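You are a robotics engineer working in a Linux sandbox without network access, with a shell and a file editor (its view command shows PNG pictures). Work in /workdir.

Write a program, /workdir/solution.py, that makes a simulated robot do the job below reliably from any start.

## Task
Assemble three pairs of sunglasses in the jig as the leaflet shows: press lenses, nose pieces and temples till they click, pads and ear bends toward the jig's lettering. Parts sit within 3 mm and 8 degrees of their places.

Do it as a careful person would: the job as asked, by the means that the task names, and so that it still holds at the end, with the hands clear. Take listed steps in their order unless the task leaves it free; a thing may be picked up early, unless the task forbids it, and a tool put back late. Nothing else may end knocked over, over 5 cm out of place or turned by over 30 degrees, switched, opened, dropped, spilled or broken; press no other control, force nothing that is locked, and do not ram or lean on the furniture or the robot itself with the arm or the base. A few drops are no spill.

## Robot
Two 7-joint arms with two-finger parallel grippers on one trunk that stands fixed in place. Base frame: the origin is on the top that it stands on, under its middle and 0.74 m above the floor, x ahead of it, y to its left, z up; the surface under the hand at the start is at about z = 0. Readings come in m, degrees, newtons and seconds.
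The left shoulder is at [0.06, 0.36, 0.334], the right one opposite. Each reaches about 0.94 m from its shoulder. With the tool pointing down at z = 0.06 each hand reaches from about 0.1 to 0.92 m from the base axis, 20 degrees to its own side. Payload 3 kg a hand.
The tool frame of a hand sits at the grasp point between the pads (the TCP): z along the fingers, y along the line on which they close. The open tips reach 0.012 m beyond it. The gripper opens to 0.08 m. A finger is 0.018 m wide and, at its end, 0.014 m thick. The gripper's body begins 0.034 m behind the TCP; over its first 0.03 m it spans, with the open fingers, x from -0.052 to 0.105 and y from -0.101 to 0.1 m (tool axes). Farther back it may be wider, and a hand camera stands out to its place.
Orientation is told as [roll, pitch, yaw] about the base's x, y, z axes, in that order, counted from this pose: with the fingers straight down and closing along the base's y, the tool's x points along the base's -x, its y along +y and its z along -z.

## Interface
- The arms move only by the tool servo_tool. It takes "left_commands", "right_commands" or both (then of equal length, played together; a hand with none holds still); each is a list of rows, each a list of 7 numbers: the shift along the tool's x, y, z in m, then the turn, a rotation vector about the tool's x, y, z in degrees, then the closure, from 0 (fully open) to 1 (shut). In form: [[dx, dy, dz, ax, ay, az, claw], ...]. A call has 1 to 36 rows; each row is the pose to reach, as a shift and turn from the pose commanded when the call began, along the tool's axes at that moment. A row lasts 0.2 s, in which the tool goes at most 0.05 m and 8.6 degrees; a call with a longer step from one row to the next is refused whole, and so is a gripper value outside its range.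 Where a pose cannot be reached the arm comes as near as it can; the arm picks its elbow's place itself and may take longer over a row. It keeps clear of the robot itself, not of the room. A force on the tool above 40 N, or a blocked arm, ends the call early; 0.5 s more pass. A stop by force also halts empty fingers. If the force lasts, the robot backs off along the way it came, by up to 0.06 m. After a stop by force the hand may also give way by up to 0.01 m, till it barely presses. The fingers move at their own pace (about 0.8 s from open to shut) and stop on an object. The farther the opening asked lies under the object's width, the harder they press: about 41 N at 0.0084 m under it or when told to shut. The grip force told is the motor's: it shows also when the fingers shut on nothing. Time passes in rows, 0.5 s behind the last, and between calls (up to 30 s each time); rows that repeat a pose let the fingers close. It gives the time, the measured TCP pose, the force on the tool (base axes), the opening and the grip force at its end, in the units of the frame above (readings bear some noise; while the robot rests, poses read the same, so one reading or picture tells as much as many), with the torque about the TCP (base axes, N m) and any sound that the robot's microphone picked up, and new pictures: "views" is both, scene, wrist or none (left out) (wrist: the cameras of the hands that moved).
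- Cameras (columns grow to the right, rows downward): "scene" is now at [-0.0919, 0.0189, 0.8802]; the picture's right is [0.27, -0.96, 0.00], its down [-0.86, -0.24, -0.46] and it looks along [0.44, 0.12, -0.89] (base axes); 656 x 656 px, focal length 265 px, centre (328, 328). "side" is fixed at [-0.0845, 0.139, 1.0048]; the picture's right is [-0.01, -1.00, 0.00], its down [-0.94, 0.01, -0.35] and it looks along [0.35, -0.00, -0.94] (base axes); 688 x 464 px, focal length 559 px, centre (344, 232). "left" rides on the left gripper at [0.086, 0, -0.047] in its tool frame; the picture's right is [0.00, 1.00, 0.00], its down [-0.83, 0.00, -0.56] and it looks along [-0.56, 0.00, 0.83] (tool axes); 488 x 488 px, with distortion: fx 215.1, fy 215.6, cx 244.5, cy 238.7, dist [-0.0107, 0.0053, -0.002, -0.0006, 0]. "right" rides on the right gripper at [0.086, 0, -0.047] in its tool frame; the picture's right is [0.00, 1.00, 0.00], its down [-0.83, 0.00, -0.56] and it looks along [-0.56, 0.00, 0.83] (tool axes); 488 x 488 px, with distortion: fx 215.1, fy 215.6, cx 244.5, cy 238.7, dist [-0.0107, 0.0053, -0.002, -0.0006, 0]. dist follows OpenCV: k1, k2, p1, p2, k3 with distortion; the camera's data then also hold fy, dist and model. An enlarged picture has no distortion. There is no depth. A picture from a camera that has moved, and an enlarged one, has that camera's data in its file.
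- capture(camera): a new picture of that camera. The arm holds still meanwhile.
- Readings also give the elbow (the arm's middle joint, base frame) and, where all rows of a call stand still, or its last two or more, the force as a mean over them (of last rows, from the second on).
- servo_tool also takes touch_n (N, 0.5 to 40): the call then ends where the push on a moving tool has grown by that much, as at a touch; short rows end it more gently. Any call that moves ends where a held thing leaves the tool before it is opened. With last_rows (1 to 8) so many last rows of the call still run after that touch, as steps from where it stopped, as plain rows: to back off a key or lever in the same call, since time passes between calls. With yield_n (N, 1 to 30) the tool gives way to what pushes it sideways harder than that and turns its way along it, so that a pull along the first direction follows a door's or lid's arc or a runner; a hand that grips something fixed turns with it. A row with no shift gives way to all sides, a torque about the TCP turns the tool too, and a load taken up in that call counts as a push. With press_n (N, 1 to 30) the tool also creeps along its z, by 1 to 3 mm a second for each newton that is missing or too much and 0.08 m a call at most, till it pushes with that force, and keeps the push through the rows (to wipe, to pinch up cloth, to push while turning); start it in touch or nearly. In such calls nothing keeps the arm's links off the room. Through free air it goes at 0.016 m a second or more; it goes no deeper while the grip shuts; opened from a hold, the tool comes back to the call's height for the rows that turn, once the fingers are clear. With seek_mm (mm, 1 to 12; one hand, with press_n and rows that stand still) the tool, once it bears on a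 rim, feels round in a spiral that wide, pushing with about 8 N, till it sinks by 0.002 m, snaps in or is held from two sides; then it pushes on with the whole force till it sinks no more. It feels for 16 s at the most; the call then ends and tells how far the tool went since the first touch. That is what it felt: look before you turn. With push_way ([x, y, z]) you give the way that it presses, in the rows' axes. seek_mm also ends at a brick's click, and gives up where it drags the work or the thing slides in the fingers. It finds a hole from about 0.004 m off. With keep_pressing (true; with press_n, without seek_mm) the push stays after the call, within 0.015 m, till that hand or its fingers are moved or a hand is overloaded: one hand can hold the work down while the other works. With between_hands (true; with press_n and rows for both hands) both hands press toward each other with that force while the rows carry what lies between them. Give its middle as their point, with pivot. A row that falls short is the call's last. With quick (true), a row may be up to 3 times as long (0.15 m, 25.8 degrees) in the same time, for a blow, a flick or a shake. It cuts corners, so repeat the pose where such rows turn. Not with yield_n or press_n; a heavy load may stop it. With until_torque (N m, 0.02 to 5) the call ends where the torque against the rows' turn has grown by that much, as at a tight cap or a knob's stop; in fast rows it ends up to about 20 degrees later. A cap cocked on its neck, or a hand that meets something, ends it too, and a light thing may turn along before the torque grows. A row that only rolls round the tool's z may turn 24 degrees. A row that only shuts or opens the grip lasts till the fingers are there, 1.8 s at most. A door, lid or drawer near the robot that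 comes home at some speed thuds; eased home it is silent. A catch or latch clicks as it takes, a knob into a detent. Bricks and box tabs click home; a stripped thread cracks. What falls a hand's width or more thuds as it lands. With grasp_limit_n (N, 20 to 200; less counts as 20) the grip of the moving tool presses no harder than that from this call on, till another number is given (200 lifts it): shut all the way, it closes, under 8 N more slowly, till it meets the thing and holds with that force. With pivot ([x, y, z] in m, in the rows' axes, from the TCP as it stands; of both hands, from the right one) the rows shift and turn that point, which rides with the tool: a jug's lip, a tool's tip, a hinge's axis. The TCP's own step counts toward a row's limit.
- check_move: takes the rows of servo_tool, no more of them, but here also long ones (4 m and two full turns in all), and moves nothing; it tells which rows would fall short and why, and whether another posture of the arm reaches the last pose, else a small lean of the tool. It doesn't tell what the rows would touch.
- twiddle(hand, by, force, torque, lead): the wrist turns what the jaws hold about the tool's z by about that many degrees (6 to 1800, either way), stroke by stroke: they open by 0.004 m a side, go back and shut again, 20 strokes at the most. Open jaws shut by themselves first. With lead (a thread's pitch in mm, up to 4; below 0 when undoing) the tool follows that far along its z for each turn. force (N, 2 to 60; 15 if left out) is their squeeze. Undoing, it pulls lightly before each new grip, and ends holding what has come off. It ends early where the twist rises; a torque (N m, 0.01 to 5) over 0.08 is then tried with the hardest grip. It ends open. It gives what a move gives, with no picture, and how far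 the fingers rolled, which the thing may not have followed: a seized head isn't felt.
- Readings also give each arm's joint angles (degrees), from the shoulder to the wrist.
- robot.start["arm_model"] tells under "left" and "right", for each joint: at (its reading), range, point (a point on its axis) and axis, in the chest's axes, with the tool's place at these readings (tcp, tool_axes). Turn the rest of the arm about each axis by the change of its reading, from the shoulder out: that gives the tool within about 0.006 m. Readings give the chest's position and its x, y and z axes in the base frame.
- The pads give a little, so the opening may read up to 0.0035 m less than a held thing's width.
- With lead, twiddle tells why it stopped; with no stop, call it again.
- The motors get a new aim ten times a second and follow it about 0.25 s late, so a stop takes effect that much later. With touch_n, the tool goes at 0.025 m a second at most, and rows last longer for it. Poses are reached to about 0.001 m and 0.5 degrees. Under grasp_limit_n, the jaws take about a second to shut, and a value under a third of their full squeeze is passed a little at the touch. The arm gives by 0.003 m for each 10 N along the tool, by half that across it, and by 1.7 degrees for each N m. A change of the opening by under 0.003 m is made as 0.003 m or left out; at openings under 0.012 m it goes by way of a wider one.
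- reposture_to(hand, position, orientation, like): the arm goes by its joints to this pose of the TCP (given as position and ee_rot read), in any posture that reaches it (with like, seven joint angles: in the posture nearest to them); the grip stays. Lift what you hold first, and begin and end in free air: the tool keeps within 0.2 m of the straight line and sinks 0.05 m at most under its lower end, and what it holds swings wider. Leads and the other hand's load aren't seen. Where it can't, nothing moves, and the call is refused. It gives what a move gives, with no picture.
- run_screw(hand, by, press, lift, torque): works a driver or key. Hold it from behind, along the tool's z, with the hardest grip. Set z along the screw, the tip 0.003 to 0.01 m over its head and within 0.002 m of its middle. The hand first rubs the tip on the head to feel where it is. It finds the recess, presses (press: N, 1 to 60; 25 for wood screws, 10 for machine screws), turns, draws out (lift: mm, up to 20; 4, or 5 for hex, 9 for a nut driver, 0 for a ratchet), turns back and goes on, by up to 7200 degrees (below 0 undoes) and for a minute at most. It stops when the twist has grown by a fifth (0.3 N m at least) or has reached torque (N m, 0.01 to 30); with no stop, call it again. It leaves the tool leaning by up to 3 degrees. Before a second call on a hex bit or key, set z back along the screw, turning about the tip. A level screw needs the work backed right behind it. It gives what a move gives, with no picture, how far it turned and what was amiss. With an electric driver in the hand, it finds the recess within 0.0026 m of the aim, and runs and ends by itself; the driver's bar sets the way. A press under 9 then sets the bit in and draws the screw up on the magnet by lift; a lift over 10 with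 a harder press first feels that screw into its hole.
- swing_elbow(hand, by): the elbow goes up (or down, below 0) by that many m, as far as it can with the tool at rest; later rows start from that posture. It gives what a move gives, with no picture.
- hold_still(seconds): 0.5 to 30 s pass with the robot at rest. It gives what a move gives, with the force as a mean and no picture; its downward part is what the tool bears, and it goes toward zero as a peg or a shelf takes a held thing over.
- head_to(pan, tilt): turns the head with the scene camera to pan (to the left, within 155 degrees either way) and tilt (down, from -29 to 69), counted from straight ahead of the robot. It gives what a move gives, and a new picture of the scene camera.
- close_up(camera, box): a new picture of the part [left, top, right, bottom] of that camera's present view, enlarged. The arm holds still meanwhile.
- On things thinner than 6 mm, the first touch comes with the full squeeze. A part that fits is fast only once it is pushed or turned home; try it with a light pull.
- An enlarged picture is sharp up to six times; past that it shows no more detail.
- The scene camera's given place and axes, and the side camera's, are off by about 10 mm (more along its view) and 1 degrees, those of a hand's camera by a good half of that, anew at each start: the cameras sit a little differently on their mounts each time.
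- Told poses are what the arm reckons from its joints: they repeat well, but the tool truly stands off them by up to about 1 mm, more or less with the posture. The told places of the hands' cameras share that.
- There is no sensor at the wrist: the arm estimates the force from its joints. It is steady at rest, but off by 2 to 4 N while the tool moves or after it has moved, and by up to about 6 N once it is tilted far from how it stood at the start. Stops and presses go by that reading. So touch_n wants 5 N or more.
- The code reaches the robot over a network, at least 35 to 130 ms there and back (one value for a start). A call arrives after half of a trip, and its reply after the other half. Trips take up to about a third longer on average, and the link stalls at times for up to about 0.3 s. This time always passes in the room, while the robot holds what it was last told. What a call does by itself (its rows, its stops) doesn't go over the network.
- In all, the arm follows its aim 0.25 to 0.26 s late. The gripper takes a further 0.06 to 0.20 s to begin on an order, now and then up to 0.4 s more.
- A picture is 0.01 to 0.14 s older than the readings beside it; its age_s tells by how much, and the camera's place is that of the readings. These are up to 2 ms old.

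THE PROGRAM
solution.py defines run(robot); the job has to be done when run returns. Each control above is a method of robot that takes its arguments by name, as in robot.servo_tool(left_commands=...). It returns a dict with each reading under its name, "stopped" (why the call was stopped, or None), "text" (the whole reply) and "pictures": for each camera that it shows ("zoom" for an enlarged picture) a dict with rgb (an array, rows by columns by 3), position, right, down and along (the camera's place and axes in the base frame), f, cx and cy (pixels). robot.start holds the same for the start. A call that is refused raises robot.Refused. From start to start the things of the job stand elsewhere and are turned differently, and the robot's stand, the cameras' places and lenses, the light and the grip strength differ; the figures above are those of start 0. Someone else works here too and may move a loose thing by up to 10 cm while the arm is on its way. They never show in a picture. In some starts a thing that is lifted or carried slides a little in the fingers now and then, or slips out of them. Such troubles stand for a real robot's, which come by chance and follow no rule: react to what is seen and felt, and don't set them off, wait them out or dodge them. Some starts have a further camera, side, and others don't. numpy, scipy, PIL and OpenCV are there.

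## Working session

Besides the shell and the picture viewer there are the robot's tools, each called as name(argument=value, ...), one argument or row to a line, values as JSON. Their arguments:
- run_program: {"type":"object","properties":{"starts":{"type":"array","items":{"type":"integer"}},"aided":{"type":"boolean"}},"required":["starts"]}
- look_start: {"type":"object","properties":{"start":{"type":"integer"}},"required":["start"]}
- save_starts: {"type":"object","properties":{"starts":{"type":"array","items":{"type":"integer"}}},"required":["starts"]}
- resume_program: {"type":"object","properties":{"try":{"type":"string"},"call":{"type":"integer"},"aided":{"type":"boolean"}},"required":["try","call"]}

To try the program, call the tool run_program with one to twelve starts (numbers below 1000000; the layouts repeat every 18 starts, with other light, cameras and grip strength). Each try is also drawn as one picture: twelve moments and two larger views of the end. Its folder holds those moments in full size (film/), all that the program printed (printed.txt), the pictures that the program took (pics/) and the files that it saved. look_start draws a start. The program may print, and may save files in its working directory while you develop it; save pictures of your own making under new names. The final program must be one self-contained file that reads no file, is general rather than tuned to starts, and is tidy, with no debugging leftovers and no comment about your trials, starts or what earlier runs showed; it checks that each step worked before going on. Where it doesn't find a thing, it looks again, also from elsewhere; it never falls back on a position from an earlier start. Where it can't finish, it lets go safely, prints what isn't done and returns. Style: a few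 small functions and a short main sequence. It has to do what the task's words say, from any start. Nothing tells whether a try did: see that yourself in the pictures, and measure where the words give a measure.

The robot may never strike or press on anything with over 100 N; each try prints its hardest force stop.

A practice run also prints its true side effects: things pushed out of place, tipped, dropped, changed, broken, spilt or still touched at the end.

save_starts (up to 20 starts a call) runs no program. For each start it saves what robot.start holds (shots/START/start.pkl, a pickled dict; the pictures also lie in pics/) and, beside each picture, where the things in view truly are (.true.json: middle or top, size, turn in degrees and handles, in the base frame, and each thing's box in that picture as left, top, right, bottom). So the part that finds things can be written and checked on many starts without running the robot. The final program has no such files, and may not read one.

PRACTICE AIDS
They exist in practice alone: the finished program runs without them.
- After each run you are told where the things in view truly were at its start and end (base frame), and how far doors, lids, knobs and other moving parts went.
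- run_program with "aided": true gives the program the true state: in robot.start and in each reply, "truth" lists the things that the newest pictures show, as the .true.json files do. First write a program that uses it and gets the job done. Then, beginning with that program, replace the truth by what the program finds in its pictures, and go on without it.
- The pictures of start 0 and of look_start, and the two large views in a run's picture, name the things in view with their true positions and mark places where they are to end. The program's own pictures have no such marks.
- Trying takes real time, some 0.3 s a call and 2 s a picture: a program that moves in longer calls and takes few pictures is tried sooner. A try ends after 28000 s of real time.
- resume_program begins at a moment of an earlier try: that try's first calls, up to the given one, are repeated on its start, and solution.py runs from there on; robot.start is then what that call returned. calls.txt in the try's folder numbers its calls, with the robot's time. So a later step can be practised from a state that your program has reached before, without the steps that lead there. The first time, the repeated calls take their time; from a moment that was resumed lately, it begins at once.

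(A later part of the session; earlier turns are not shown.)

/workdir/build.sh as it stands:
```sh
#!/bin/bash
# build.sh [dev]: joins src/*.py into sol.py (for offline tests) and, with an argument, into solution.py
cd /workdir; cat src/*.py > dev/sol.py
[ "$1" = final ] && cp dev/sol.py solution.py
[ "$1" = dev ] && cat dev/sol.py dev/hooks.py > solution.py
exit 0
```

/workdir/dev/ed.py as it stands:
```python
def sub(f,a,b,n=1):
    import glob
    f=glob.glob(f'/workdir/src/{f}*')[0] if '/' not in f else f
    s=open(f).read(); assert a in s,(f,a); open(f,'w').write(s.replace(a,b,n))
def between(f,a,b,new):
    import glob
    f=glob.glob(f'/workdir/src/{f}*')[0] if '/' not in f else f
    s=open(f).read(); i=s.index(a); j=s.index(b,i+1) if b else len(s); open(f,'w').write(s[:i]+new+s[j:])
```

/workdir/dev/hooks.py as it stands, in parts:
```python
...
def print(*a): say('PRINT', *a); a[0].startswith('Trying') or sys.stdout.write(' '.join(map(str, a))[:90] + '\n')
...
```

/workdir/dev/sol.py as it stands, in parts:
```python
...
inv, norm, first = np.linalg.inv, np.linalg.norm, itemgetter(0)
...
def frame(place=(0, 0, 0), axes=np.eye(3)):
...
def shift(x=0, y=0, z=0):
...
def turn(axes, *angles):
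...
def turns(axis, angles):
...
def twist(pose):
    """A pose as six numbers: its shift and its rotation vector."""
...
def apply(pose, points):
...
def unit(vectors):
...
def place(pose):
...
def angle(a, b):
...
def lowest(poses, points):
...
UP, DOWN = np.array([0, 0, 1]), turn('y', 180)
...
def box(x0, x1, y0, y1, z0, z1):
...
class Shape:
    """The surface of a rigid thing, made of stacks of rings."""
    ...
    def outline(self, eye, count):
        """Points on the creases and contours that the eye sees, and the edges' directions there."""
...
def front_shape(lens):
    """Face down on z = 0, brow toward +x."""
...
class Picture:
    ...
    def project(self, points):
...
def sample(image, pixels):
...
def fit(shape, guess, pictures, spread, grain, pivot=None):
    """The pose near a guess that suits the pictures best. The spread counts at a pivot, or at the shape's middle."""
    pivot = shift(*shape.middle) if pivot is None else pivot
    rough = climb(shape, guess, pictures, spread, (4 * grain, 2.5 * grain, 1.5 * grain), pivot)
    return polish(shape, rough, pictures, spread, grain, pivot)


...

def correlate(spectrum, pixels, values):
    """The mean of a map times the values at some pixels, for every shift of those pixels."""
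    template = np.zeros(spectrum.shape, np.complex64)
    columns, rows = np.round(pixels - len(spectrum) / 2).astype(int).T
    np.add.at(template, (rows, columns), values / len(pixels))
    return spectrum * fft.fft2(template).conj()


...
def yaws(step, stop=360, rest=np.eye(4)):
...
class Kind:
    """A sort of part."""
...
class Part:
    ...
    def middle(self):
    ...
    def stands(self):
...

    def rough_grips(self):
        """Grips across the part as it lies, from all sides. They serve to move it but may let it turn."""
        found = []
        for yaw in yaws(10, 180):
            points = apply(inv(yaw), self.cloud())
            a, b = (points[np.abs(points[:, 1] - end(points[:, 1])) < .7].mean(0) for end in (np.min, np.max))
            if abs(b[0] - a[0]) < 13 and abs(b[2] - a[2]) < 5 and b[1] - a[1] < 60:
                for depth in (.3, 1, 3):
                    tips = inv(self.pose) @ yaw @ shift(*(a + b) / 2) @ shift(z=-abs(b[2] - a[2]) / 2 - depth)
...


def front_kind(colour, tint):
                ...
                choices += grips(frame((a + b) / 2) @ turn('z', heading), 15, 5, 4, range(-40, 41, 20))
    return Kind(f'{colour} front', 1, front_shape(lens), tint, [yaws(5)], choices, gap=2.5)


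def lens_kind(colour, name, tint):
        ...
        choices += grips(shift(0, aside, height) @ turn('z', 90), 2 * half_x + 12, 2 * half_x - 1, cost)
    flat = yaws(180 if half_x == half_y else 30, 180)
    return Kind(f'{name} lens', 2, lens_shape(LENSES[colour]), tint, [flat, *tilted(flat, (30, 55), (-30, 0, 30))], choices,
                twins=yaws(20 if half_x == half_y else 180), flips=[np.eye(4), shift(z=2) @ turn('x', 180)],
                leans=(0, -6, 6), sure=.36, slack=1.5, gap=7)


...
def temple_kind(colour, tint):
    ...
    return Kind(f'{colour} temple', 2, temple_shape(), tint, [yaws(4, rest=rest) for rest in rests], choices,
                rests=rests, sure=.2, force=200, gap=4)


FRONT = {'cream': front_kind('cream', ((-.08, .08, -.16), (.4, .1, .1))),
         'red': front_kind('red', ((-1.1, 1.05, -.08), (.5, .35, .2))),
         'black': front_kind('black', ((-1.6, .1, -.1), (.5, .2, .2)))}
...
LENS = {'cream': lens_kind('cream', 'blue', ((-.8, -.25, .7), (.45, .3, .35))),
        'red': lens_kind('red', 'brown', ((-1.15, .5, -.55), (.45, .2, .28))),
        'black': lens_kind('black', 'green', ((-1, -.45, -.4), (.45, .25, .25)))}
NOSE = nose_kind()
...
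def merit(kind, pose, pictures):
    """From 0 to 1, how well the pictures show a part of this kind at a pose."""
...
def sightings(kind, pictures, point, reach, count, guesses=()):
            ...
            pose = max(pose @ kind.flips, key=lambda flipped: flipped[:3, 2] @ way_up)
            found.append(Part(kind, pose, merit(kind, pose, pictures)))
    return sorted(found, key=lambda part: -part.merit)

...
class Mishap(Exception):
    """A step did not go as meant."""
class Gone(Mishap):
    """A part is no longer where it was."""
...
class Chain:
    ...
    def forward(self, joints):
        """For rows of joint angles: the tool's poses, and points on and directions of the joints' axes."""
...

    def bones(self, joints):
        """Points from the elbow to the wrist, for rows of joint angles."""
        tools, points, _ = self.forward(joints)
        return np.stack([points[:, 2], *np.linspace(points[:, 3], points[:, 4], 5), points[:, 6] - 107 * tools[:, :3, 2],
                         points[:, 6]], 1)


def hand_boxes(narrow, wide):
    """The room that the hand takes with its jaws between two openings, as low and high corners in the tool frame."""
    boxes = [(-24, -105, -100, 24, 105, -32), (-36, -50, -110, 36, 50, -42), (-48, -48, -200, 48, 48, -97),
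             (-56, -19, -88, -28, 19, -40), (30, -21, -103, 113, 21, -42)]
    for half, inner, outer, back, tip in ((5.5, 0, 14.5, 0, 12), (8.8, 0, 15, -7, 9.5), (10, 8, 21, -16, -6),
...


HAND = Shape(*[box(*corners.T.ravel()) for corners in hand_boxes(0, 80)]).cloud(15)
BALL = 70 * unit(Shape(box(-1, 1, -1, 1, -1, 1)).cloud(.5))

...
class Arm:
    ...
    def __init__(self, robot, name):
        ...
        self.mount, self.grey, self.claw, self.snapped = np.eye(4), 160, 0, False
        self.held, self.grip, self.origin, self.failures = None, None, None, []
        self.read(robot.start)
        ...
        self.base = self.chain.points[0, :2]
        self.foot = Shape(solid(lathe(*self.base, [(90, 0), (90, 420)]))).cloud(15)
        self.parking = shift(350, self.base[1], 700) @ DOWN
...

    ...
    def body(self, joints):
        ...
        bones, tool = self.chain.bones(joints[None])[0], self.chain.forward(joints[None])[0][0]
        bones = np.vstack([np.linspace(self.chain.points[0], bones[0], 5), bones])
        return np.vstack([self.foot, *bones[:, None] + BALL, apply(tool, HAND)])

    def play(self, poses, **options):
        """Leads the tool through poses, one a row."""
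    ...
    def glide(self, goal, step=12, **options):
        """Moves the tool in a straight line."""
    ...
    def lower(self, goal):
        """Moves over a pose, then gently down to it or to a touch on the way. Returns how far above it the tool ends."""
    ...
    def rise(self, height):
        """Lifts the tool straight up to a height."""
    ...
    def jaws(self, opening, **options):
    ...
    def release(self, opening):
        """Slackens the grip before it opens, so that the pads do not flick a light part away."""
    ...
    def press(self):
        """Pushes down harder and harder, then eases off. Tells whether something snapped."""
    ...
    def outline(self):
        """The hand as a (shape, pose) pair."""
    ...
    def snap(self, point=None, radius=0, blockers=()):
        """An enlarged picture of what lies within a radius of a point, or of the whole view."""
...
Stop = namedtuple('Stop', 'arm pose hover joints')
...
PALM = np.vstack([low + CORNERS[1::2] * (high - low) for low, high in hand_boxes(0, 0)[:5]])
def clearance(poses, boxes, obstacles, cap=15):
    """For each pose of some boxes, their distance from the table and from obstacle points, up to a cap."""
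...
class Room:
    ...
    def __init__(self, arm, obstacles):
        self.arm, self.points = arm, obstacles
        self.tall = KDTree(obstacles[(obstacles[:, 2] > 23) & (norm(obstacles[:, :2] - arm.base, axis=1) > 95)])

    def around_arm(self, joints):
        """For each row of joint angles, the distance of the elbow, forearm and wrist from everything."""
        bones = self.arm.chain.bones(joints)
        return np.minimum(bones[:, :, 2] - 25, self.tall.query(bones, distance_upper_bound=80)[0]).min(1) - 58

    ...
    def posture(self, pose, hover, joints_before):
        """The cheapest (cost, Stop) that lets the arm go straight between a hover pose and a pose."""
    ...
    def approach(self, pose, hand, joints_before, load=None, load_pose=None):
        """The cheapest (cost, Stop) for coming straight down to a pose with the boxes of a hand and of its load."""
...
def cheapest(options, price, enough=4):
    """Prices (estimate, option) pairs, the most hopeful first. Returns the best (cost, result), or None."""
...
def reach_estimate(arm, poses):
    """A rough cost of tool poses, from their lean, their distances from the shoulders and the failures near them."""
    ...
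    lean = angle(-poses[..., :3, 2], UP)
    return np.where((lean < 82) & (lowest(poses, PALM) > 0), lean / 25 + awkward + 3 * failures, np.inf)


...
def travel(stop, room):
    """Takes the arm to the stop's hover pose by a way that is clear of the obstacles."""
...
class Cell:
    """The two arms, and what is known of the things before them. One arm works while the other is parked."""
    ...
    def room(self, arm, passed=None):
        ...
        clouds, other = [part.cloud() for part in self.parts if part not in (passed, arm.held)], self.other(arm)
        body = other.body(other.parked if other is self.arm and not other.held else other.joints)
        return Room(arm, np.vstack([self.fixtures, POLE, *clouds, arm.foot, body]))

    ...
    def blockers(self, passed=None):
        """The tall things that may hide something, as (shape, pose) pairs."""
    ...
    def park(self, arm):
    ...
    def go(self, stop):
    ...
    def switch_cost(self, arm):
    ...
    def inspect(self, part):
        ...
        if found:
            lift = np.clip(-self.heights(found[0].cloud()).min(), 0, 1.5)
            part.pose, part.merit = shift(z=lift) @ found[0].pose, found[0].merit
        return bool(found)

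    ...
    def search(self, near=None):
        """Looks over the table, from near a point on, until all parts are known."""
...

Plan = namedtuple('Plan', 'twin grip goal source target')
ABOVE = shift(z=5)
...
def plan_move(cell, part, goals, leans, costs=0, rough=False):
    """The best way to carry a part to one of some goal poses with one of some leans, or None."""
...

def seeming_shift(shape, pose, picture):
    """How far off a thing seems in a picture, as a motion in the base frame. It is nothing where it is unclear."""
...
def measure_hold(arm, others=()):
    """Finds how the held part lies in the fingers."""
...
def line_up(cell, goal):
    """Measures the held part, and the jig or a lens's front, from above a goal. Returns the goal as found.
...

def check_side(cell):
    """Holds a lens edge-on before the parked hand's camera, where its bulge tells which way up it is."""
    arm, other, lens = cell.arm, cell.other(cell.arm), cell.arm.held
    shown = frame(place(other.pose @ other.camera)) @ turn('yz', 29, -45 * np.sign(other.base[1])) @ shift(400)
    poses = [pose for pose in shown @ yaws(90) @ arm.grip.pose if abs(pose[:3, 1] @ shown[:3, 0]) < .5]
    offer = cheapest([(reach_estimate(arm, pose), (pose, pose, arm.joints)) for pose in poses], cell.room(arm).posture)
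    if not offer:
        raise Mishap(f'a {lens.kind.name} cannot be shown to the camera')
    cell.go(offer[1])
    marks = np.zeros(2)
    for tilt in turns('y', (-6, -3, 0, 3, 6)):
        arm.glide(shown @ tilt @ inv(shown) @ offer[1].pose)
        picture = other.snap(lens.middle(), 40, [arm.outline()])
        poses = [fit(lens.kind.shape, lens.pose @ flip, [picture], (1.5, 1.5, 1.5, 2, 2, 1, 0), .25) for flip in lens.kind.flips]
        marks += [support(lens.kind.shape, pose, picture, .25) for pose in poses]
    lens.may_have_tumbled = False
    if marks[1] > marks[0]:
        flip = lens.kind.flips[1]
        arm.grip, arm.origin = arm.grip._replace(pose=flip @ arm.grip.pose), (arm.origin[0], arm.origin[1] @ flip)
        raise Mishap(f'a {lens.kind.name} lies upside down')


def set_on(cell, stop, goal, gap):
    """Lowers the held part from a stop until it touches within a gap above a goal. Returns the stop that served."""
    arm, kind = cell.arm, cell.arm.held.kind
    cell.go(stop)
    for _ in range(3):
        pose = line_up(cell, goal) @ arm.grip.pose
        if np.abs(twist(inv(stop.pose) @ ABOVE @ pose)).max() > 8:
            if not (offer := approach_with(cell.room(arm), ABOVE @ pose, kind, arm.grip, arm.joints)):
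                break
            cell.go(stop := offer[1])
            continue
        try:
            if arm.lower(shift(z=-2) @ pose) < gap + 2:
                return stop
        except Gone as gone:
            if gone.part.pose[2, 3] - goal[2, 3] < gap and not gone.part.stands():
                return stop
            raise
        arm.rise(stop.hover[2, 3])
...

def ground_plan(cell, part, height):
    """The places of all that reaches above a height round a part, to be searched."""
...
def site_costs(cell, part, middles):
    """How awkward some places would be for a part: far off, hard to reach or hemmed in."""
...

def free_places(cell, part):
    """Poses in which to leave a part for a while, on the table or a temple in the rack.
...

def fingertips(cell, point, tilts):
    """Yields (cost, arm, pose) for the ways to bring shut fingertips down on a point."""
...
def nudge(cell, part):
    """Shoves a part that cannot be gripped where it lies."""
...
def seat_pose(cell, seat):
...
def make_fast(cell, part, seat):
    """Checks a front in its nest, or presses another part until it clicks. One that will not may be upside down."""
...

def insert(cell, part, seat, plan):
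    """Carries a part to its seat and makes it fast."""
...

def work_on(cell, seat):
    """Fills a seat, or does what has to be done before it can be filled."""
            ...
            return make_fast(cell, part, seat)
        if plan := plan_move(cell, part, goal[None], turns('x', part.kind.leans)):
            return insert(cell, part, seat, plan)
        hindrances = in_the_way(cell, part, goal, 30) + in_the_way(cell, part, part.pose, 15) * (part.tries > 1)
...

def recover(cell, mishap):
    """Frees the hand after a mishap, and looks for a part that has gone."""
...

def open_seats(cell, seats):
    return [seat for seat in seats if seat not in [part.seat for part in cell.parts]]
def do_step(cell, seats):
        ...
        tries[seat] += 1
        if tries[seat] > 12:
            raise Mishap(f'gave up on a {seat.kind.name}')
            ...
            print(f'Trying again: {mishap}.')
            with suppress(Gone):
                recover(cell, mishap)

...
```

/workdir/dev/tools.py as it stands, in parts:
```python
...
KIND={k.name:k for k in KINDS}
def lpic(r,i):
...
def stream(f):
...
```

```bash
cd /workdir && cat >> tmp/b1.py <<'E'
print('----')
for q in ([-101,-2,64,163,162,-13,-106],[-129,33,110,156,142,-26,-86],[-92,19,27,168,-121,-2,-40],[-45,0,-4,164,-150,-22,9],[62,-36,1,151,6,82,18],[0,0,0,90,0,90,0]):
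    t,p,w=a.chain.forward(np.array([q],float)); print(q,'wrist',p[0,4].round(),'ax6',w[0,5],'elbow',p[0,3].round(),'ax4',w[0,3],'ax2',w[0,1])
E
python tmp/b1.py | sed -n '/----/,$p'; cat tmp/n1.py; cat tmp/why.py | head -40
```

```text
----
[-101, -2, 64, 163, 162, -13, -106] wrist [279. 526. 311.] ax6 [ 0.34 -0.93 -0.12] elbow [128. 399. 651.] ax4 [-0.6   0.8   0.03] ax2 [-0.98 -0.19  0.  ]
[-129, 33, 110, 156, 142, -26, -86] wrist [347. 475. 391.] ax6 [-0.25 -0.97  0.09] elbow [ 27. 524. 614.] ax4 [-0.23  0.83 -0.51] ax2 [-0.78 -0.63  0.  ]
[-92, 19, 27, 168, -121, -2, -40] wrist [164. 555. 223.] ax6 [0.82 0.57 0.  ] elbow [ 91. 534. 609.] ax4 [-0.91  0.4  -0.15] ax2 [-1.   -0.03  0.  ]
[-45, 0, -4, 164, -150, -22, 9] wrist [236. 562. 304.] ax6 [ 0.97 -0.21  0.14] elbow [114. 422. 650.] ax4 [-0.75  0.66 -0.  ] ax2 [-0.71  0.71  0.  ]
[62, -36, 1, 151, 6, 82, 18] wrist [179. 124. 551.] ax6 [ 0.87  0.49 -0.08] elbow [  3. 464. 638.] ax4 [0.89 0.46 0.01] ax2 [0.88 0.47 0.  ]
[0, 0, 0, 90, 0, 90, 0] wrist [526. 360. 732.] ax6 [0. 1. 0.] elbow [143. 360. 650.] ax4 [-0.  1. -0.] ax2 [-0.  1.  0.]
import sys; sys.path.insert(0,'/workdir/dev')
from tools import *
class Stop_(Exception): pass
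def go(c,stop): raise Stop_(stop)
Cell.go=go; Arm.jaws=lambda *a,**k:None
_ch=sol.cheapest
def ch(options,price,enough=4):
    r=_ch(options,price,enough); ch.last=r; return r
sol.cheapest=ch
for r,name,x,y in (('025_start23','green lens',-77,-259),('025_start34','blue lens',10,-222),('025_start29','blue lens',-11,-240),('025_start25','black front',-172,258)):
    c=state(r,345 if '29' in r else 196 if 'front' in name else None); p=min(loose(c,KIND[name]),key=lambda p:norm(place(inv(c.jig)@p.pose)[:2]-(x,y)))
    for f in (set_aside,nudge):
        t=time.time()
        try: f(c,p)
        except Stop_ as e:
            s=e.args[0]; res=ch.last
            print(r,f.__name__,'%.1fs'%(time.time()-t),s.arm.name,show(inv(c.jig)@s.pose@DOWN),'cost %.1f'%res[0],res[1][1] if len(res[1])==2 else 'grip')
        except Mishap as e: print(r,f.__name__,e,'%.1fs'%(time.time()-t))
import sys; sys.path.insert(0,'/workdir/dev')
from tools import *
def why(room,pose,hand,load,jb):
    points = room.points[norm(room.points[:, :2] - place(pose)[:2], axis=1) < 240]
    sn = clearance(pose[None], hand, points, 4)[0]
    if sn<.2: return 'snug%.1f'%sn
    line = frame(np.outer(np.arange(8, 210, 8), UP)) @ pose
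    overhead = points[points[:, 2] > max(35, place(pose)[2] - 20)]
    r = np.minimum(clearance(line, hand, points), clearance(line@load[1], load[0], overhead))
    free = (np.minimum.accumulate(r) > .2) & (np.minimum(r, clearance(line@load[1], load[0], points)) > 5)
    h = np.nonzero(free[4:])[0] + 4
    if not len(h): return 'line'
    ch=room.arm.chain; hover=line[h[0]]
    high=ch.postures(hover)
    if not len(high): return 'noIK'
    low,us=ch.solve(pose,high)
    if not us.any(): return 'noIKlow'
    rm=room.around_arm(np.vstack([high,low])).reshape(2,-1).min(0)
    o=room.posture(pose,hover,jb)
    if o: return 'OK%.1f'%o[0]
    return 'post '+' '.join('r%d/j%d/q%d'%(a,b,c) for a,b,c,u in zip(rm,np.abs(high-low).max(1),low[:,2],us) if u)
def table(c,part,pose=None,rough=False,arms=None,only=None):
    pose=part.pose if pose is None else pose; k=part.kind
    for a in arms or c.arms:
        room=c.room(a,part); C=Counter(); ex={}
        for i,(tw,g) in enumerate([*product(k.twins,k.grips),*product([np.eye(4)],part.rough_grips() if rough else [])]):
            T=pose@tw@g.pose
            if T[2,2]<-.55 and abs(T[2,1])<.6:
                w=why(room,T,hand_boxes(g.width,g.opening),(k.box,inv(g.pose)),a.joints); key=w[:4].rstrip('0123456789.-'); C[key]+=1; ex.setdefault(key,[]).append((w,int(angle(-T[:3,2],UP)),round(float(g.cost),1)))
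        print(a.name,dict(C)); 
        for key in ex:
            if key in('OK','post'): print('   ',ex[key][:6])
            if key=='snug': print('   best snug',max(ex[key],key=lambda e:float(e[0][4:])))
def first_state(r):
    ns=sorted(int(f.split('/')[-1][:-4]) for f in glob.glob(rundir(r)+'/s/*.pkl')); c=state(r,ns[0])
    for b in c.arms: b.joints,b.pose,b.width=b.parked,b.parking,30
    return c
def near(c,x,y): return min(c.parts,key=lambda p:norm(place(inv(c.jig)@p.pose)[:2]-(x,y)))
if __name__=='__main__':
    r,x,y=sys.argv[1],float(sys.argv[2]),float(sys.argv[3]); c=first_state(r); p=near(c,x,y)
```

```bash
cd /workdir
cat dev/sol.py > solution.py; cat >> solution.py <<'E'

np.set_printoptions(suppress=True, precision=1)
def run(robot):
    c = Cell(robot); L, R = c.arms
    for a in c.arms: a.rise(450)
    for a in c.arms: c.park(a)
    def facing(z, x):
        z = unit(np.array(z, float)); x = unit(np.array(x, float)); return frame((0,0,0), np.c_[x, np.cross(z, x), z])
    def goto(a, pose):
        room = c.room(a); o = room.posture(pose, pose, a.joints)
        print(a.name, o and (round(o[0],1), o[1].joints.round()))
        travel(o[1], room)
    H = np.array([400, 0, 480.])
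    for name, TL, TR, wl, wr in (('lens', frame(H + (0, 10.5, 0)) @ facing((0,-1,0), (0,0,1)), frame(H - (0, 10.5, 0)) @ facing((0,1,0), (1,0,0)), 33, 60),
                         ('temple', frame(H + (0, 30, -10)) @ facing((0,-1,-1), (0,1,-1)) @ turn('z', 90), frame(H + (0,-12,12)) @ facing((0,1,-1), (0,-1,-1)), 7, 22)):
        try:
            L.jaws(wl); R.jaws(wr)
            goto(L, TL); goto(R, TR @ shift(z=-70))
            for d in (-40, -25, -15, -8, -4, 0, 3):
                r = R.glide(TR @ shift(z=d), 4, touch_n=8)
                print(name, d, place(inv(TR) @ R.pose), r['stopped'], [l[-100:] for l in r['text'].split('\n') if 'reach' in l])
            R.jaws(wr - 14); L.jaws(wl + 12); print(L.width, R.width)
            P = [a.snap().image for a in c.arms]; cv2.imwrite(f'/workdir/tmp/h_{name}.png', np.hstack(P)[:, :, ::-1])
            r = L.glide(TL @ shift(z=-70), 4); print(place(inv(TL) @ L.pose), r['stopped'])
            c.park(L); c.park(R)
        except Mishap as m: print(m)
E
```

```text
(no output)
```

run_program(
  starts=[0],
)

```text
start 0: the program ran to its end; ended at 97 s after 54 calls; force stops 0; side effects: none; picture: runs/032_start0/film.png
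truly, at the start (base frame, m): black sunglass front middle [0.489, 0.166, 0.011], turned 92.0 degrees; red sunglass front middle [0.389, 0.154, 0.022], turned -84.0 degrees; cream sunglass front middle [0.385, -0.006, 0.019], turned -36.0 degrees; square green lens middle [0.292, -0.149, 0.024], turned -89.0 degrees; black click-in temple middle [0.385, 0.373, 0.078], turned -180.0 degrees; square green lens middle [0.293, -0.212, 0.024], turned -90.0 degrees; black click-in temple middle [0.345, 0.373, 0.078], turned -180.0 degrees; nose piece middle [0.151, 0.03, 0.005], turned -77.0 degrees; round brown lens middle [0.437, -0.14, 0.024], turned -90.0 degrees; red click-in temple middle [0.305, 0.373, 0.078], turned -180.0 degrees; round brown lens middle [0.429, -0.205, 0.024], turned -87.0 degrees; red click-in temple middle [0.265, 0.373, 0.078], turned -180.0 degrees; nose piece middle [0.192, 0.089, 0.005], turned 111.0 degrees; oval blue lens middle [0.365, -0.14, 0.024], turned -90.0 degrees; cream click-in temple middle [0.465, 0.373, 0.078], turned -180.0 degrees; oval blue lens middle [0.364, -0.225, 0.023], turned -93.0 degrees
truly, at the end (base frame, m): black sunglass front middle [0.489, 0.166, 0.011], turned 92.0 degrees; red sunglass front middle [0.389, 0.154, 0.022], turned -84.0 degrees; cream sunglass front middle [0.385, -0.006, 0.019], turned -36.0 degrees; square green lens middle [0.292, -0.149, 0.024], turned -89.0 degrees; black click-in temple middle [0.385, 0.373, 0.078], turned -180.0 degrees; square green lens middle [0.293, -0.212, 0.024], turned -90.0 degrees; black click-in temple middle [0.345, 0.373, 0.078], turned -180.0 degrees; nose piece middle [0.151, 0.03, 0.005], turned -77.0 degrees; round brown lens middle [0.437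, -0.14, 0.024], turned -90.0 degrees; red click-in temple middle [0.305, 0.373, 0.078], turned -180.0 degrees; round brown lens middle [0.429, -0.205, 0.024], turned -87.0 degrees; red click-in temple middle [0.265, 0.373, 0.078], turned -180.0 degrees; nose piece middle [0.192, 0.089, 0.005], turned 111.0 degrees; oval blue lens middle [0.365, -0.14, 0.024], turned -90.0 degrees; cream click-in temple middle [0.465, 0.373, 0.078], turned -180.0 degrees; oval blue lens middle [0.364, -0.225, 0.023], turned -93.0 degrees
left (np.float64(1.5), array([ 32., -27.,  -4., 147., 104.,  64.,  56.]))
solution.py:1667: UserWarning: Gimbal lock detected. Setting third angle to zero since it is not possible to uniquely determine all angles.
  travel(o[1], room)
right (np.float64(3.9), array([ -32.,  -43.,   38.,  154.,  111.,  104., -205.]))
lens -40 [ -0.3   0.5 -40. ] None []
lens -25 [  0.1   0.2 -25.4] None []
lens -15 [ -0.2   0.3 -15. ] None []
lens -8 [ 0.   0.4 -7.8] None []
lens -4 [ 0.2  0.3 -4.2] None []
lens 0 [ 0.  -0.4 -0.3] None []
lens 3 [ 0.4 -0.3  3.1] None []
44.5 45.900000000000006
[  0.2  -0.3 -70.4] None
left (np.float64(1.1), array([  38.,  -30.,   -3.,  138.,   45.,   52., -168.]))
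right (np.float64(0.7), array([ 33., -33.,  -3., 131.,  41.,  63., -74.]))
temple -40 [  0.3  -0.1 -39.7] None []
temple -25 [  0.1   0.4 -25. ] None []
temple -15 [  0.4   0.2 -15.1] None []
temple -8 [ 0.2  0.1 -7.8] None []
temple -4 [-0.1 -0.2 -5.5] None []
temple 0 [-0.1 -0.3 -2.3] None []
temple 3 [0.9 0.6 6.7] None []
19.400000000000002 8.200000000000001
[ -0.5  -0.1 -68.3] None
```

```bash
cd /workdir && python - <<'E'
import cv2,numpy as np
a=np.hstack([cv2.imread(f'/workdir/tmp/h_{n}.png') for n in ('lens','temple')]); cv2.imwrite('/workdir/tmp/a.png',cv2.resize(a,None,fx=.7,fy=.7,interpolation=cv2.INTER_AREA))
E
```

```text
(no output)
```

View /workdir/tmp/a.png

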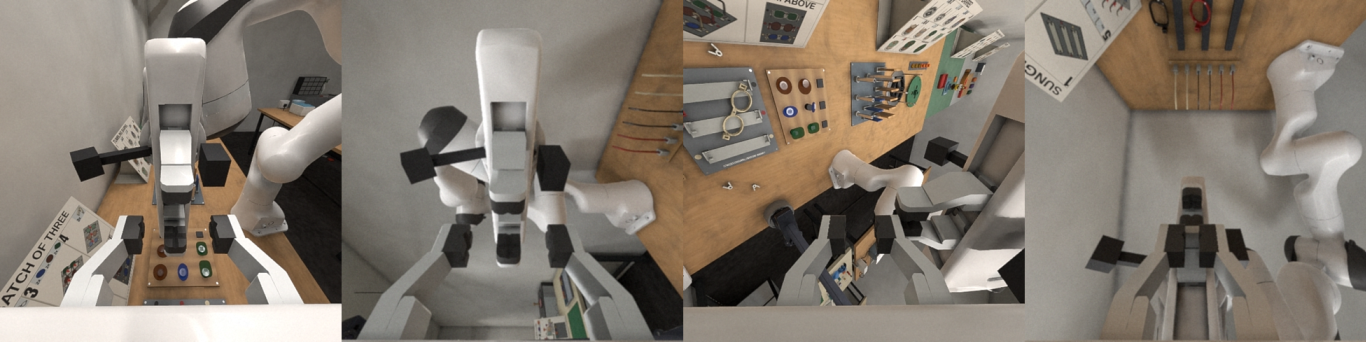

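```bash
cd /workdir && cp -r src tmp/src_030 && cat > tmp/e1.py <<'E'
import sys; sys.path.insert(0,'/workdir/dev')
from ed import *
# ---- arm model
between('50','    def bones(self','def hand_boxes','''    def bones(self, joints):
        """The middles of balls that fill the arm from the shoulder to the wrist, for rows of joint angles."""
        tools, points, ways = (np.swapaxes(array, 0, 1) for array in self.forward(joints))
        shoulder = [points[1] + side * ways[1] for side in (-70, 0, 70)]
        elbow = [points[2], points[3] - 55 * ways[3], points[3] + 55 * ways[3]]
        forearm = np.linspace(points[3], points[4], 5)
        wrist = [*forearm[3:] - 72 * ways[5], points[6] - 107 * tools[:3, :, 2].T, points[6]]
        return np.stack([*shoulder, *np.linspace(points[1], points[2], 4)[1:-1], *elbow, *forearm, *wrist], 1)


''')
sub('50','''HAND = Shape(*[box(*corners.T.ravel()) for corners in hand_boxes(0, 80)]).cloud(15)
BALL = 70 * unit''','''@cache
def hand_cloud(narrow, wide, step):
    return Shape(*[box(*corners.T.ravel()) for corners in hand_boxes(narrow, wide)]).cloud(step)


BALL = 70 * unit''')
sub('50','''        bones = np.vstack([np.linspace(self.chain.points[0], bones[0], 5), bones])
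        return np.vstack([self.foot, *bones[:, None] + BALL, apply(tool, HAND)])''','''        return np.vstack([self.foot, *bones[:, None] + BALL, apply(tool, hand_cloud(0, 80, 15))])''')
sub('50','[(90, 0), (90, 420)]))).cloud(15)','[(102, 0), (102, 420)], 40))).cloud(15)')
sub('50','self.held, self.grip, self.origin, self.failures = None, None, None, []','self.held, self.grip, self.failures = None, None, []')
sub('60','''norm(obstacles[:, :2] - arm.base, axis=1) > 95)])''','''norm(obstacles[:, :2] - arm.base, axis=1) > 105)])''')
sub('60','''bones = self.arm.chain.bones(joints)
''','''bones = self.arm.chain.bones(joints)[:, 5:]
''')
sub('60','''(lowest(poses, PALM) > 0), lean / 25 + awkward + 3 * failures, np.inf)''','''(lowest(poses, PALM) > 0) & (failures < 2), lean / 25 + awkward + 3 * failures, np.inf)''')
sub('70','other is self.arm and not other.held else','other is self.arm and other.held in (None, passed) else')
# ---- vision
sub('30','''    """The pose near a guess that suits the pictures best. The spread counts at a pivot, or at the shape's middle."""
    pivot = shift(*shape.middle) if pivot is None else pivot''','''    """The pose near a guess that suits the pictures best.

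    The spread counts in the frame of a pivot, or else at the shape's middle along the base's axes."""
    pivot = frame(shape.middle, guess[:3, :3].T) if pivot is None else pivot''')
sub('30','''def correlate(''','''def bow(picture, pose, half_width):
    """The thickness of a thin thing seen along a pose's x, and how far its middle bows toward the pose's -z."""
    across, up = np.meshgrid(np.linspace(-1, 1, 25), np.arange(-9, 9.1, .25))
    tones = sample(picture.tones(), picture.project(apply(pose, np.stack([0 * up, across * half_width, up], -1))))
    cover = np.clip(norm(tones - np.linspace(tones[0], tones[-1], len(tones)), axis=2) / 2 - .4, 1e-6, 1)
    return cover.sum(0).mean() / 4, np.polyfit(across[0], (cover * up).sum(0) / cover.sum(0), 2)[0]


def correlate(''')
sub('40','''            found.append(Part(kind, pose, merit(kind, pose, pictures)))''','''            lies_flat = np.abs(pose[2, :3]).max() > .998
            found.append(Part(kind, pose, merit(kind, pose, pictures) * (1 if lies_flat else .92)))''')
# ---- parts
sub('40','''    return Kind(f'{colour} front', 1, front_shape(lens), tint, [yaws(5)], choices, gap=2.5)''','''    rests = [np.eye(4), turn('yx', 11, 180)]
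    return Kind(f'{colour} front', 1, front_shape(lens), tint, [yaws(5, rest=rest) for rest in rests], choices,
                rests=rests, gap=2.5)''')
sub('40','''    flat = yaws(180 if half_x == half_y else 30, 180)''','''    flat, flips = yaws(180 if half_x == half_y else 30, 180), [np.eye(4), shift(z=2) @ turn('x', 180)]''')
sub('40','''flips=[np.eye(4), shift(z=2) @ turn('x', 180)],
                leans=(0, -6, 6), sure=.36, slack=1.5, gap=7)''','''flips=flips, rests=flips, leans=(0, -6, 6),
                sure=.36, slack=1.5, gap=7)''')
sub('40','''rests=rests, sure=.2, force=200, gap=4)''','''rests=[*rests, *turns('y', (-60, 60))], sure=.2, force=200, gap=4)''')
sub('40','''    def rough_grips(self):''','''    def may_be_flipped(self):
        return self.may_have_tumbled and self.kind in LENS.values()

    def rough_grips(self):''')
sub('70','''            lift = np.clip(-self.heights(found[0].cloud()).min(), 0, 1.5)
            part.pose, part.merit = shift(z=lift) @ found[0].pose, found[0].merit''','''            gap = self.heights(found[0].cloud()).min()
            part.pose, part.merit = shift(z=-max(gap, -1.5) * (gap < 2.5)) @ found[0].pose, found[0].merit''')
# ---- job
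between('80',"Plan = namedtuple",'def seeming_shift','''Pick = namedtuple('Pick', 'twin grip stop')
Way = namedtuple('Way', 'grip goal stop')
ABOVE, BACK, ALOFT = shift(z=5), shift(z=-60), shift(420, 0, 480)


def approach_with(room, pose, kind, grip, joints_before):
    return room.approach(pose, hand_boxes(grip.width, grip.opening), joints_before, kind.box, pose @ inv(grip.pose))


def spares_palm(kind, grip):
    return clearance(ALOFT @ [grip.pose], hand_boxes(0, 0)[:5], apply(ALOFT, kind.cloud))[0] > 0


def can_pass(grip, second):
    """Tells whether a second hand can come to a gripped part, and the first one leave it, without their touching."""
    pose, steps = inv(grip.pose) @ second.pose, np.linspace(np.eye(4), BACK, 5)
    giver = apply(ALOFT, hand_cloud(round(grip.width), round(grip.opening), 5))
    return clearance(ALOFT @ [*pose @ steps, *inv(steps) @ pose], hand_boxes(second.width, second.opening), giver).min() > 6


class Move:
    """Plans how to bring a part to one of some poses, with one of some leans. A rough move may let it turn."""

    def __init__(self, cell, part, goals, leans, costs=0, rough=False):
        self.cell, self.part, self.kind, self.goals, self.leans, self.rough = cell, part, part.kind, goals, leans, rough
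        self.costs = costs + norm(twist(leans), axis=1)[:, None] / 8
        self.room, self.seconds = cache(lambda arm: cell.room(arm, part)), cache(self.second_grips)

    def ends(self, arm, grip):
        """The goals tipped by each lean of the hand, as low as before, and rough costs of them."""
        tipped = self.goals @ (grip.pose @ self.leans @ inv(grip.pose))[:, None]
        tipped[..., 2, 3] += lowest(self.goals, self.kind.hull) - lowest(tipped, self.kind.hull)
        costs = self.costs + reach_estimate(arm, tipped @ grip.pose) + (np.inf if grip.rough > self.rough else 0)
        return costs.ravel(), tipped.reshape(-1, 4, 4)

    def way(self, arm, grip, joints_before):
        """The cheapest (cost, Way) on which an arm sets the part down."""
        def price(goal):
            offer = approach_with(self.room(arm), ABOVE @ goal @ grip.pose, self.kind, grip, joints_before)
            return offer and (offer[0], Way(grip, goal, offer[1]))

        costs, goals = self.ends(arm, grip)
        return cheapest([(costs[k], [goals[k]]) for k in np.argsort(costs)[:40]], price, 2)

    def may_pass(self):
        return self.part.pose[2, 2] < .5 and self.kind is not NOSE and not self.rough

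    def second_grips(self, arm):
        """The (cost, Way) pairs that an arm has if the part is passed to it, the cheapest first."""
        offers = [self.way(arm, grip, arm.parked) for grip in self.kind.grips if spares_palm(self.kind, grip)]
        return sorted([(6 + cost + way.grip.cost, way) for cost, way in filter(None, offers)], key=first)

    def onward(self, arm, grip, joints_before):
        """The cheapest (cost, Way) from a grip. A part that is not upright may go by the other hand."""
        offer = self.way(arm, grip, joints_before)
        if not offer and self.may_pass():
            offer = next((offer for offer in self.seconds(self.cell.other(arm)) if can_pass(grip, offer[1].grip)), None)
        return offer

    def pick(self):
        """The best way to take the part for this move, or None."""
        def hope(arm, grip):
            passes = self.seconds(self.cell.other(arm))[:1] if self.may_pass() else []
            return min([self.ends(arm, grip)[0].min(), *map(first, passes)])

        def price(arm, twin, grip):
            start = approach_with(self.room(arm), part.pose @ twin @ grip.pose, kind, grip, arm.joints)
            end = start and spares_palm(kind, grip) and self.onward(arm, grip, start[1].joints)
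            return end and (start[0] + end[0] - hope(arm, grip), Pick(twin, grip, start[1]))

        part, kind = self.part, self.kind
        rough = part.rough_grips() if self.rough or self.may_pass() else []
        choices = product(self.cell.arms, [*product(kind.twins, kind.grips), *product([np.eye(4)], rough)])
        options = [(grip.cost + self.cell.switch_cost(arm) + reach_estimate(arm, part.pose @ twin @ grip.pose), (arm, twin, grip))
                   for arm, (twin, grip) in choices]
        best = cheapest([(cost + hope(arm, grip), (arm, twin, grip)) for cost, (arm, twin, grip) in options if cost < np.inf],
                        price, 6)
        return best and best[1]


def spot(cell, arm, part, spread, blockers):
    """The pose of a part as it is seen from just before it."""
    kind = part.kind
    picture = arm.snap(part.middle(), kind.shape.radius + 15, [*cell.blockers(part), *blockers])
    pose = fit(kind.shape, part.pose, [picture], spread, max(kind.grain, .35))
    seen = merit(kind, pose, [picture]) > kind.sure / 2 and norm(apply(pose, kind.shape.middle) - part.middle()) < 3.5 * spread[0]
    return pose if seen else None


def close_on(arm, part, grip, goal):
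    """Shuts the fingers on a part, near the tool pose of a grip. Tells whether they hold it."""
    arm.jaws(0, grasp_limit_n=part.kind.force)
    if -max(2.5, grip.width / (3 if grip.rough else 4.5)) < arm.width - grip.width < 2.5:
        x, _, z = place(inv(goal) @ arm.pose)
        arm.held, arm.grip = part, grip._replace(pose=grip.pose @ shift(x, 0, z), width=arm.width)
    return bool(arm.held)


def take(cell, part, pick):
    """Grips a part and lifts it. A lens lies lower if it is upside down."""
    arm, grip = pick.stop.arm, pick.grip
    cell.go(pick.stop)
    arm.jaws(grip.opening)
    if (pose := spot(cell, arm, part, (1, 1, .5, .5, .5, 1.5, 0), [])) is None:
        raise Gone(part, 'is no longer where it was')
    goal = pose @ pick.twin @ grip.pose
    if arm.lower(shift(z=-1.2 * part.may_be_flipped()) @ goal) > part.kind.slack + 1.2 * part.may_be_flipped() or not close_on(arm, part, grip, goal):
        arm.failures.append(goal)
        arm.release(grip.opening)
    arm.rise(pick.stop.hover[2, 3])
    if not arm.held:
        raise Mishap(f'the fingers missed a {part.kind.name}')


def let_go(arm, stop):
    """Opens the fingers and rises. A part that clings to a pad is taken down again and peeled off."""
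    low, cloud = arm.pose, arm.held.cloud() if arm.held else None
    for _ in range(4):
        arm.release(arm.grip.opening)
        arm.rise(stop.hover[2, 3])
        if cloud is None or clearance(arm.pose[None], hand_boxes(0, 0), cloud)[0] < 1:
            return
        arm.jaws(0)
        if arm.width < 1.5:
            return
        arm.lower(low)
        arm.release(arm.width + 6)
        arm.play(low @ shift(z=2) @ turns('z', (8, 15, 8, 0, -8, -15, -8, 0)))


''')
between('80','def check_side','def set_on','''def check_side(cell):
    """Holds a lens edge-on before the parked hand's camera, where its bow tells which way up it is."""
    arm, other, lens = cell.arm, cell.other(cell.arm), cell.arm.held
    shown = frame(place(other.pose @ other.camera)) @ turn('yz', 29, -45 * np.sign(other.base[1])) @ shift(400)
    poses = [pose for pose in shown @ yaws(90) @ arm.grip.pose if abs(pose[:3, 1] @ shown[:3, 0]) < .5]
    offer = cheapest([(reach_estimate(arm, pose), (pose, pose, arm.joints)) for pose in poses], cell.room(arm).posture)
    if not offer:
        raise Mishap(f'a {lens.kind.name} cannot be shown to the camera')
    cell.go(offer[1])
    bows = []
    for tilt in turns('y', range(-9, 10, 3)):
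        arm.glide(shown @ tilt @ inv(shown) @ offer[1].pose)
        picture = other.snap(lens.middle(), 40, [arm.outline()])
        pose = fit(lens.kind.shape, lens.pose, [picture], (1.5, 1.5, 1.5, 2, 2, 1, 0), .25)
        bows.append(bow(picture, frame(place(pose), shown[:3, :3]), .75 * arm.width / 2))
    lens.may_have_tumbled = False
    arm.grip = arm.grip._replace(pose=lens.kind.flips[int(min(bows)[1] < 0)] @ arm.grip.pose)
    lens.pose = arm.pose @ inv(arm.grip.pose)


def meeting(cell, second):
    """Stops high above the table at which the idle hand comes to a second grip on the held part."""
    arms, grips = (cell.arm, cell.other(cell.arm)), np.array([cell.arm.grip.pose, second.pose])
    rooms = [cell.room(arm, cell.arm.held) for arm in arms]
    across = Rotation.align_vectors([(0, -arms[0].base[1], 0)], [grips[0, :3, 2] - grips[1, :3, 2]])[0].as_matrix()
    grips = frame(axes=across) @ shift(*-place(grips).mean(0)) @ grips

    def price(poses):
        offers = [room.posture(pose, pose @ BACK, room.arm.joints) for room, pose in zip(rooms, poses)]
        return all(offers) and (sum(map(first, offers)), [stop for _, stop in offers])

    options = [ALOFT @ roll @ grips for roll in turns('y', range(0, 360, 20))]
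    if offer := cheapest([(2 * poses[:, 2, 2].sum(), [poses]) for poses in options], price, 18):
        return offer[1]
    raise Mishap('the hands cannot meet')


def hand_over(cell, second):
    """Passes the held part to the other hand."""
    part, (giving, taking) = cell.arm.held, meeting(cell, second)
    giver, taker = giving.arm, taking.arm
    cell.go(giving)
    giver.glide(giving.pose)
    measure_hold(giver)
    try:
        taker.jaws(second.opening)
        travel(taking, cell.room(taker))
        pose = spot(cell, taker, part, (2, 2, 2, 1, 1, 1, 0), [giver.outline()])
        if pose is None or np.abs(twist(inv(taking.pose) @ pose @ second.pose)).max() > 10:
            raise Mishap(f'a {part.kind.name} has turned in the fingers')
        if taker.glide(pose @ second.pose, 3, touch_n=8)['stopped'] or not close_on(taker, part, second, pose @ second.pose):
            raise Mishap(f'a {part.kind.name} could not be passed on')
        cell.arm, giver.held = taker, None
    finally:
        idle = cell.other(cell.arm)
        idle.release(giver.grip.opening if idle is giver else second.opening)
        idle.glide(idle.aim @ BACK, 4)
        cell.park(idle)


''')
between('80','def set_on','def ground_plan','''def set_on(cell, way, gap):
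    """Lowers the held part until it touches within a gap above its goal. Returns the stop that served."""
    arm, kind, (_, goal, stop) = cell.arm, cell.arm.held.kind, way
    cell.go(stop)
    for _ in range(3):
        pose = line_up(cell, goal) @ arm.grip.pose
        if np.abs(twist(inv(stop.pose) @ ABOVE @ pose)).max() > 8:
            if not (offer := approach_with(cell.room(arm), ABOVE @ pose, kind, arm.grip, arm.joints)):
                break
            cell.go(stop := offer[1])
            continue
        try:
            if arm.lower(shift(z=-2) @ pose) < gap + 2:
                return stop
        except Gone as gone:
            if gone.part.pose[2, 3] - goal[2, 3] < gap and not gone.part.stands():
                return stop
            raise
        arm.rise(stop.hover[2, 3])
    arm.failures.append(stop.pose)
    raise Mishap(f'a {kind.name} does not go down')


def deliver(move, gap):
    """Brings the held part to a goal of a move, in this hand or the other. Returns the stop at which it touches."""
    cell = move.cell
    offer = move.onward(cell.arm, cell.arm.grip, cell.arm.joints)
    if not offer:
        raise Mishap(f'a {move.kind.name} cannot be set down as it is held')
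    if offer[1].stop.arm is not cell.arm:
        hand_over(cell, offer[1].grip)
    cell.arm.snapped = False
    return set_on(cell, offer[1], gap)


''')
between('80','def free_places','def fingertips','''def move_aside(cell, part):
    """A move to a free place on the table, as upright as can be and leaning no more than lets the part fall into place."""
    kind, low, chosen = part.kind, ground_plan(cell, part, 0), []
    leans = np.array([0, *np.outer((10, 20, 30, 40, 55), (-1, 1)).flat])
    spots = cell.jig @ [shift(x, y) @ yaw for x, y, yaw in product(range(-245, 240, 40), range(-380, 500, 40), yaws(45))]
    for rest in kind.rests:
        lying = rest @ shift(*-kind.shape.middle)
        x, y, z = apply(lying, kind.cloud).T
        steadiness = max(0, np.degrees(np.arctan(min(np.ptp(x), np.ptp(y)) / 2 / (z.mean() - z.min()))) - 5)
        goals = spots @ shift(z=-z.min()) @ lying
        goals = goals[low.query(apply(goals, kind.cloud[::15])[..., :2], distance_upper_bound=30)[0].min(1) > 28]
        costs = site_costs(cell, part, apply(goals, kind.shape.middle)[:, 0]) + angle(rest[:3, 2], UP) / 6
        chosen += [(goals[k], np.where(abs(leans) > steadiness, np.inf, costs[k])) for k in np.argsort(costs)[:48]]
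    goals, costs = map(np.array, zip(*chosen))
    return Move(cell, part, goals, turns('y', leans), costs.T, True)


def set_aside(cell, part):
    """Moves a part to a free place from where it is easy to take."""
    move = move_aside(cell, part)
    if not (pick := move.pick()):
        return nudge(cell, part)
    take(cell, part, pick)
    let_go(cell.arm, deliver(move, 8))


''')
between('80','def insert','def work_on','''def insert(cell, part, seat, move, pick):
    """Carries a part to its seat and makes it fast."""
    take(cell, part, pick)
    if part.may_be_flipped():
        check_side(cell)
    stop, arm = deliver(move, part.kind.gap), cell.arm
    if part.stands() and not arm.press():
        arm.rise(stop.hover[2, 3])
        raise Mishap(f'a {part.kind.name} did not click')
    let_go(arm, stop)
    if arm.snapped and part.kind not in FRONT.values():
        part.pose, part.seat = seat_pose(cell, seat), seat
    else:
        make_fast(cell, part, seat)


''')
sub('80','''        if plan := plan_move(cell, part, goal[None], turns('x', part.kind.leans)):
            return insert(cell, part, seat, plan)''','''        move = Move(cell, part, goal[None], turns('x', part.kind.leans))
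        if pick := move.pick():
            return insert(cell, part, seat, move, pick)''')
between('80','def recover','def open_seats','''def free_hand(cell):
    """Lays the held part in a free place, or as a last resort straight down."""
    arm = cell.arm
    for _ in range(3):
        if arm.held:
            try:
                let_go(arm, deliver(move_aside(cell, arm.held), 8))
            except Gone:
                raise
            except Mishap:
                arm.rise(arm.pose[2, 3] + 20)
    if arm.held:
        stop = Stop(arm, arm.pose, arm.pose, arm.joints)
        arm.lower(shift(z=-arm.held.cloud()[:, 2].min()) @ arm.pose)
        let_go(arm, stop)


def recover(cell, mishap):
    """Frees the hand after a mishap, and looks for a part that has gone."""
    try:
        cell.arm.rise(cell.arm.pose[2, 3] + 20)
        free_hand(cell)
    except Gone as gone:
        mishap = gone
    if isinstance(mishap, Gone):
        cell.parts.remove(mishap.part)
        cell.search(mishap.part.middle())


''')
sub('80','''            with suppress(Gone):
                recover(cell, mishap)''','''            recover(cell, mishap)''')
sub('80','tries[seat] > 12','tries[seat] > 15')
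E
python tmp/e1.py && ./build.sh && cat > tmp/t1.py <<'E'
import sys; sys.path.insert(0,'/workdir/dev')
from tools import *
for ids,name in (([130,131,132,133,134],'blue lens'),([162,163,164,165,166],'green lens')):
    F={tuple(f[1]):f for f in stream('/workdir/runs/030_start40/fits.pkl')[::-1]}
    for i in ids:
        P=lpic('030_start40',i); g=F[(i,)][2]; k=KIND[name]
        pose=fit(k.shape,g,[P],(1.5,1.5,1.5,2,2,1,0),.25)
        s=unit(place(pose)-place(P.camera)); y=unit(np.cross(UP,s)); 
        print(name,i,np.round(bow(P,frame(place(pose),np.c_[s,y,np.cross(s,y)]),.75*{'b':32.7,'g':36.7}[name[0]]/2),2))
E
python tmp/t1.py
```

```text
blue lens 130 [7.38 0.16]
blue lens 131 [5.75 0.32]
blue lens 132 [4.39 0.54]
blue lens 133 [5.45 0.41]
blue lens 134 [6.96 0.21]
green lens 162 [ 7.41 -0.26]
green lens 163 [ 5.67 -0.47]
green lens 164 [ 4.46 -0.56]
green lens 165 [ 5.92 -0.3 ]
green lens 166 [ 7.94 -0.09]
```

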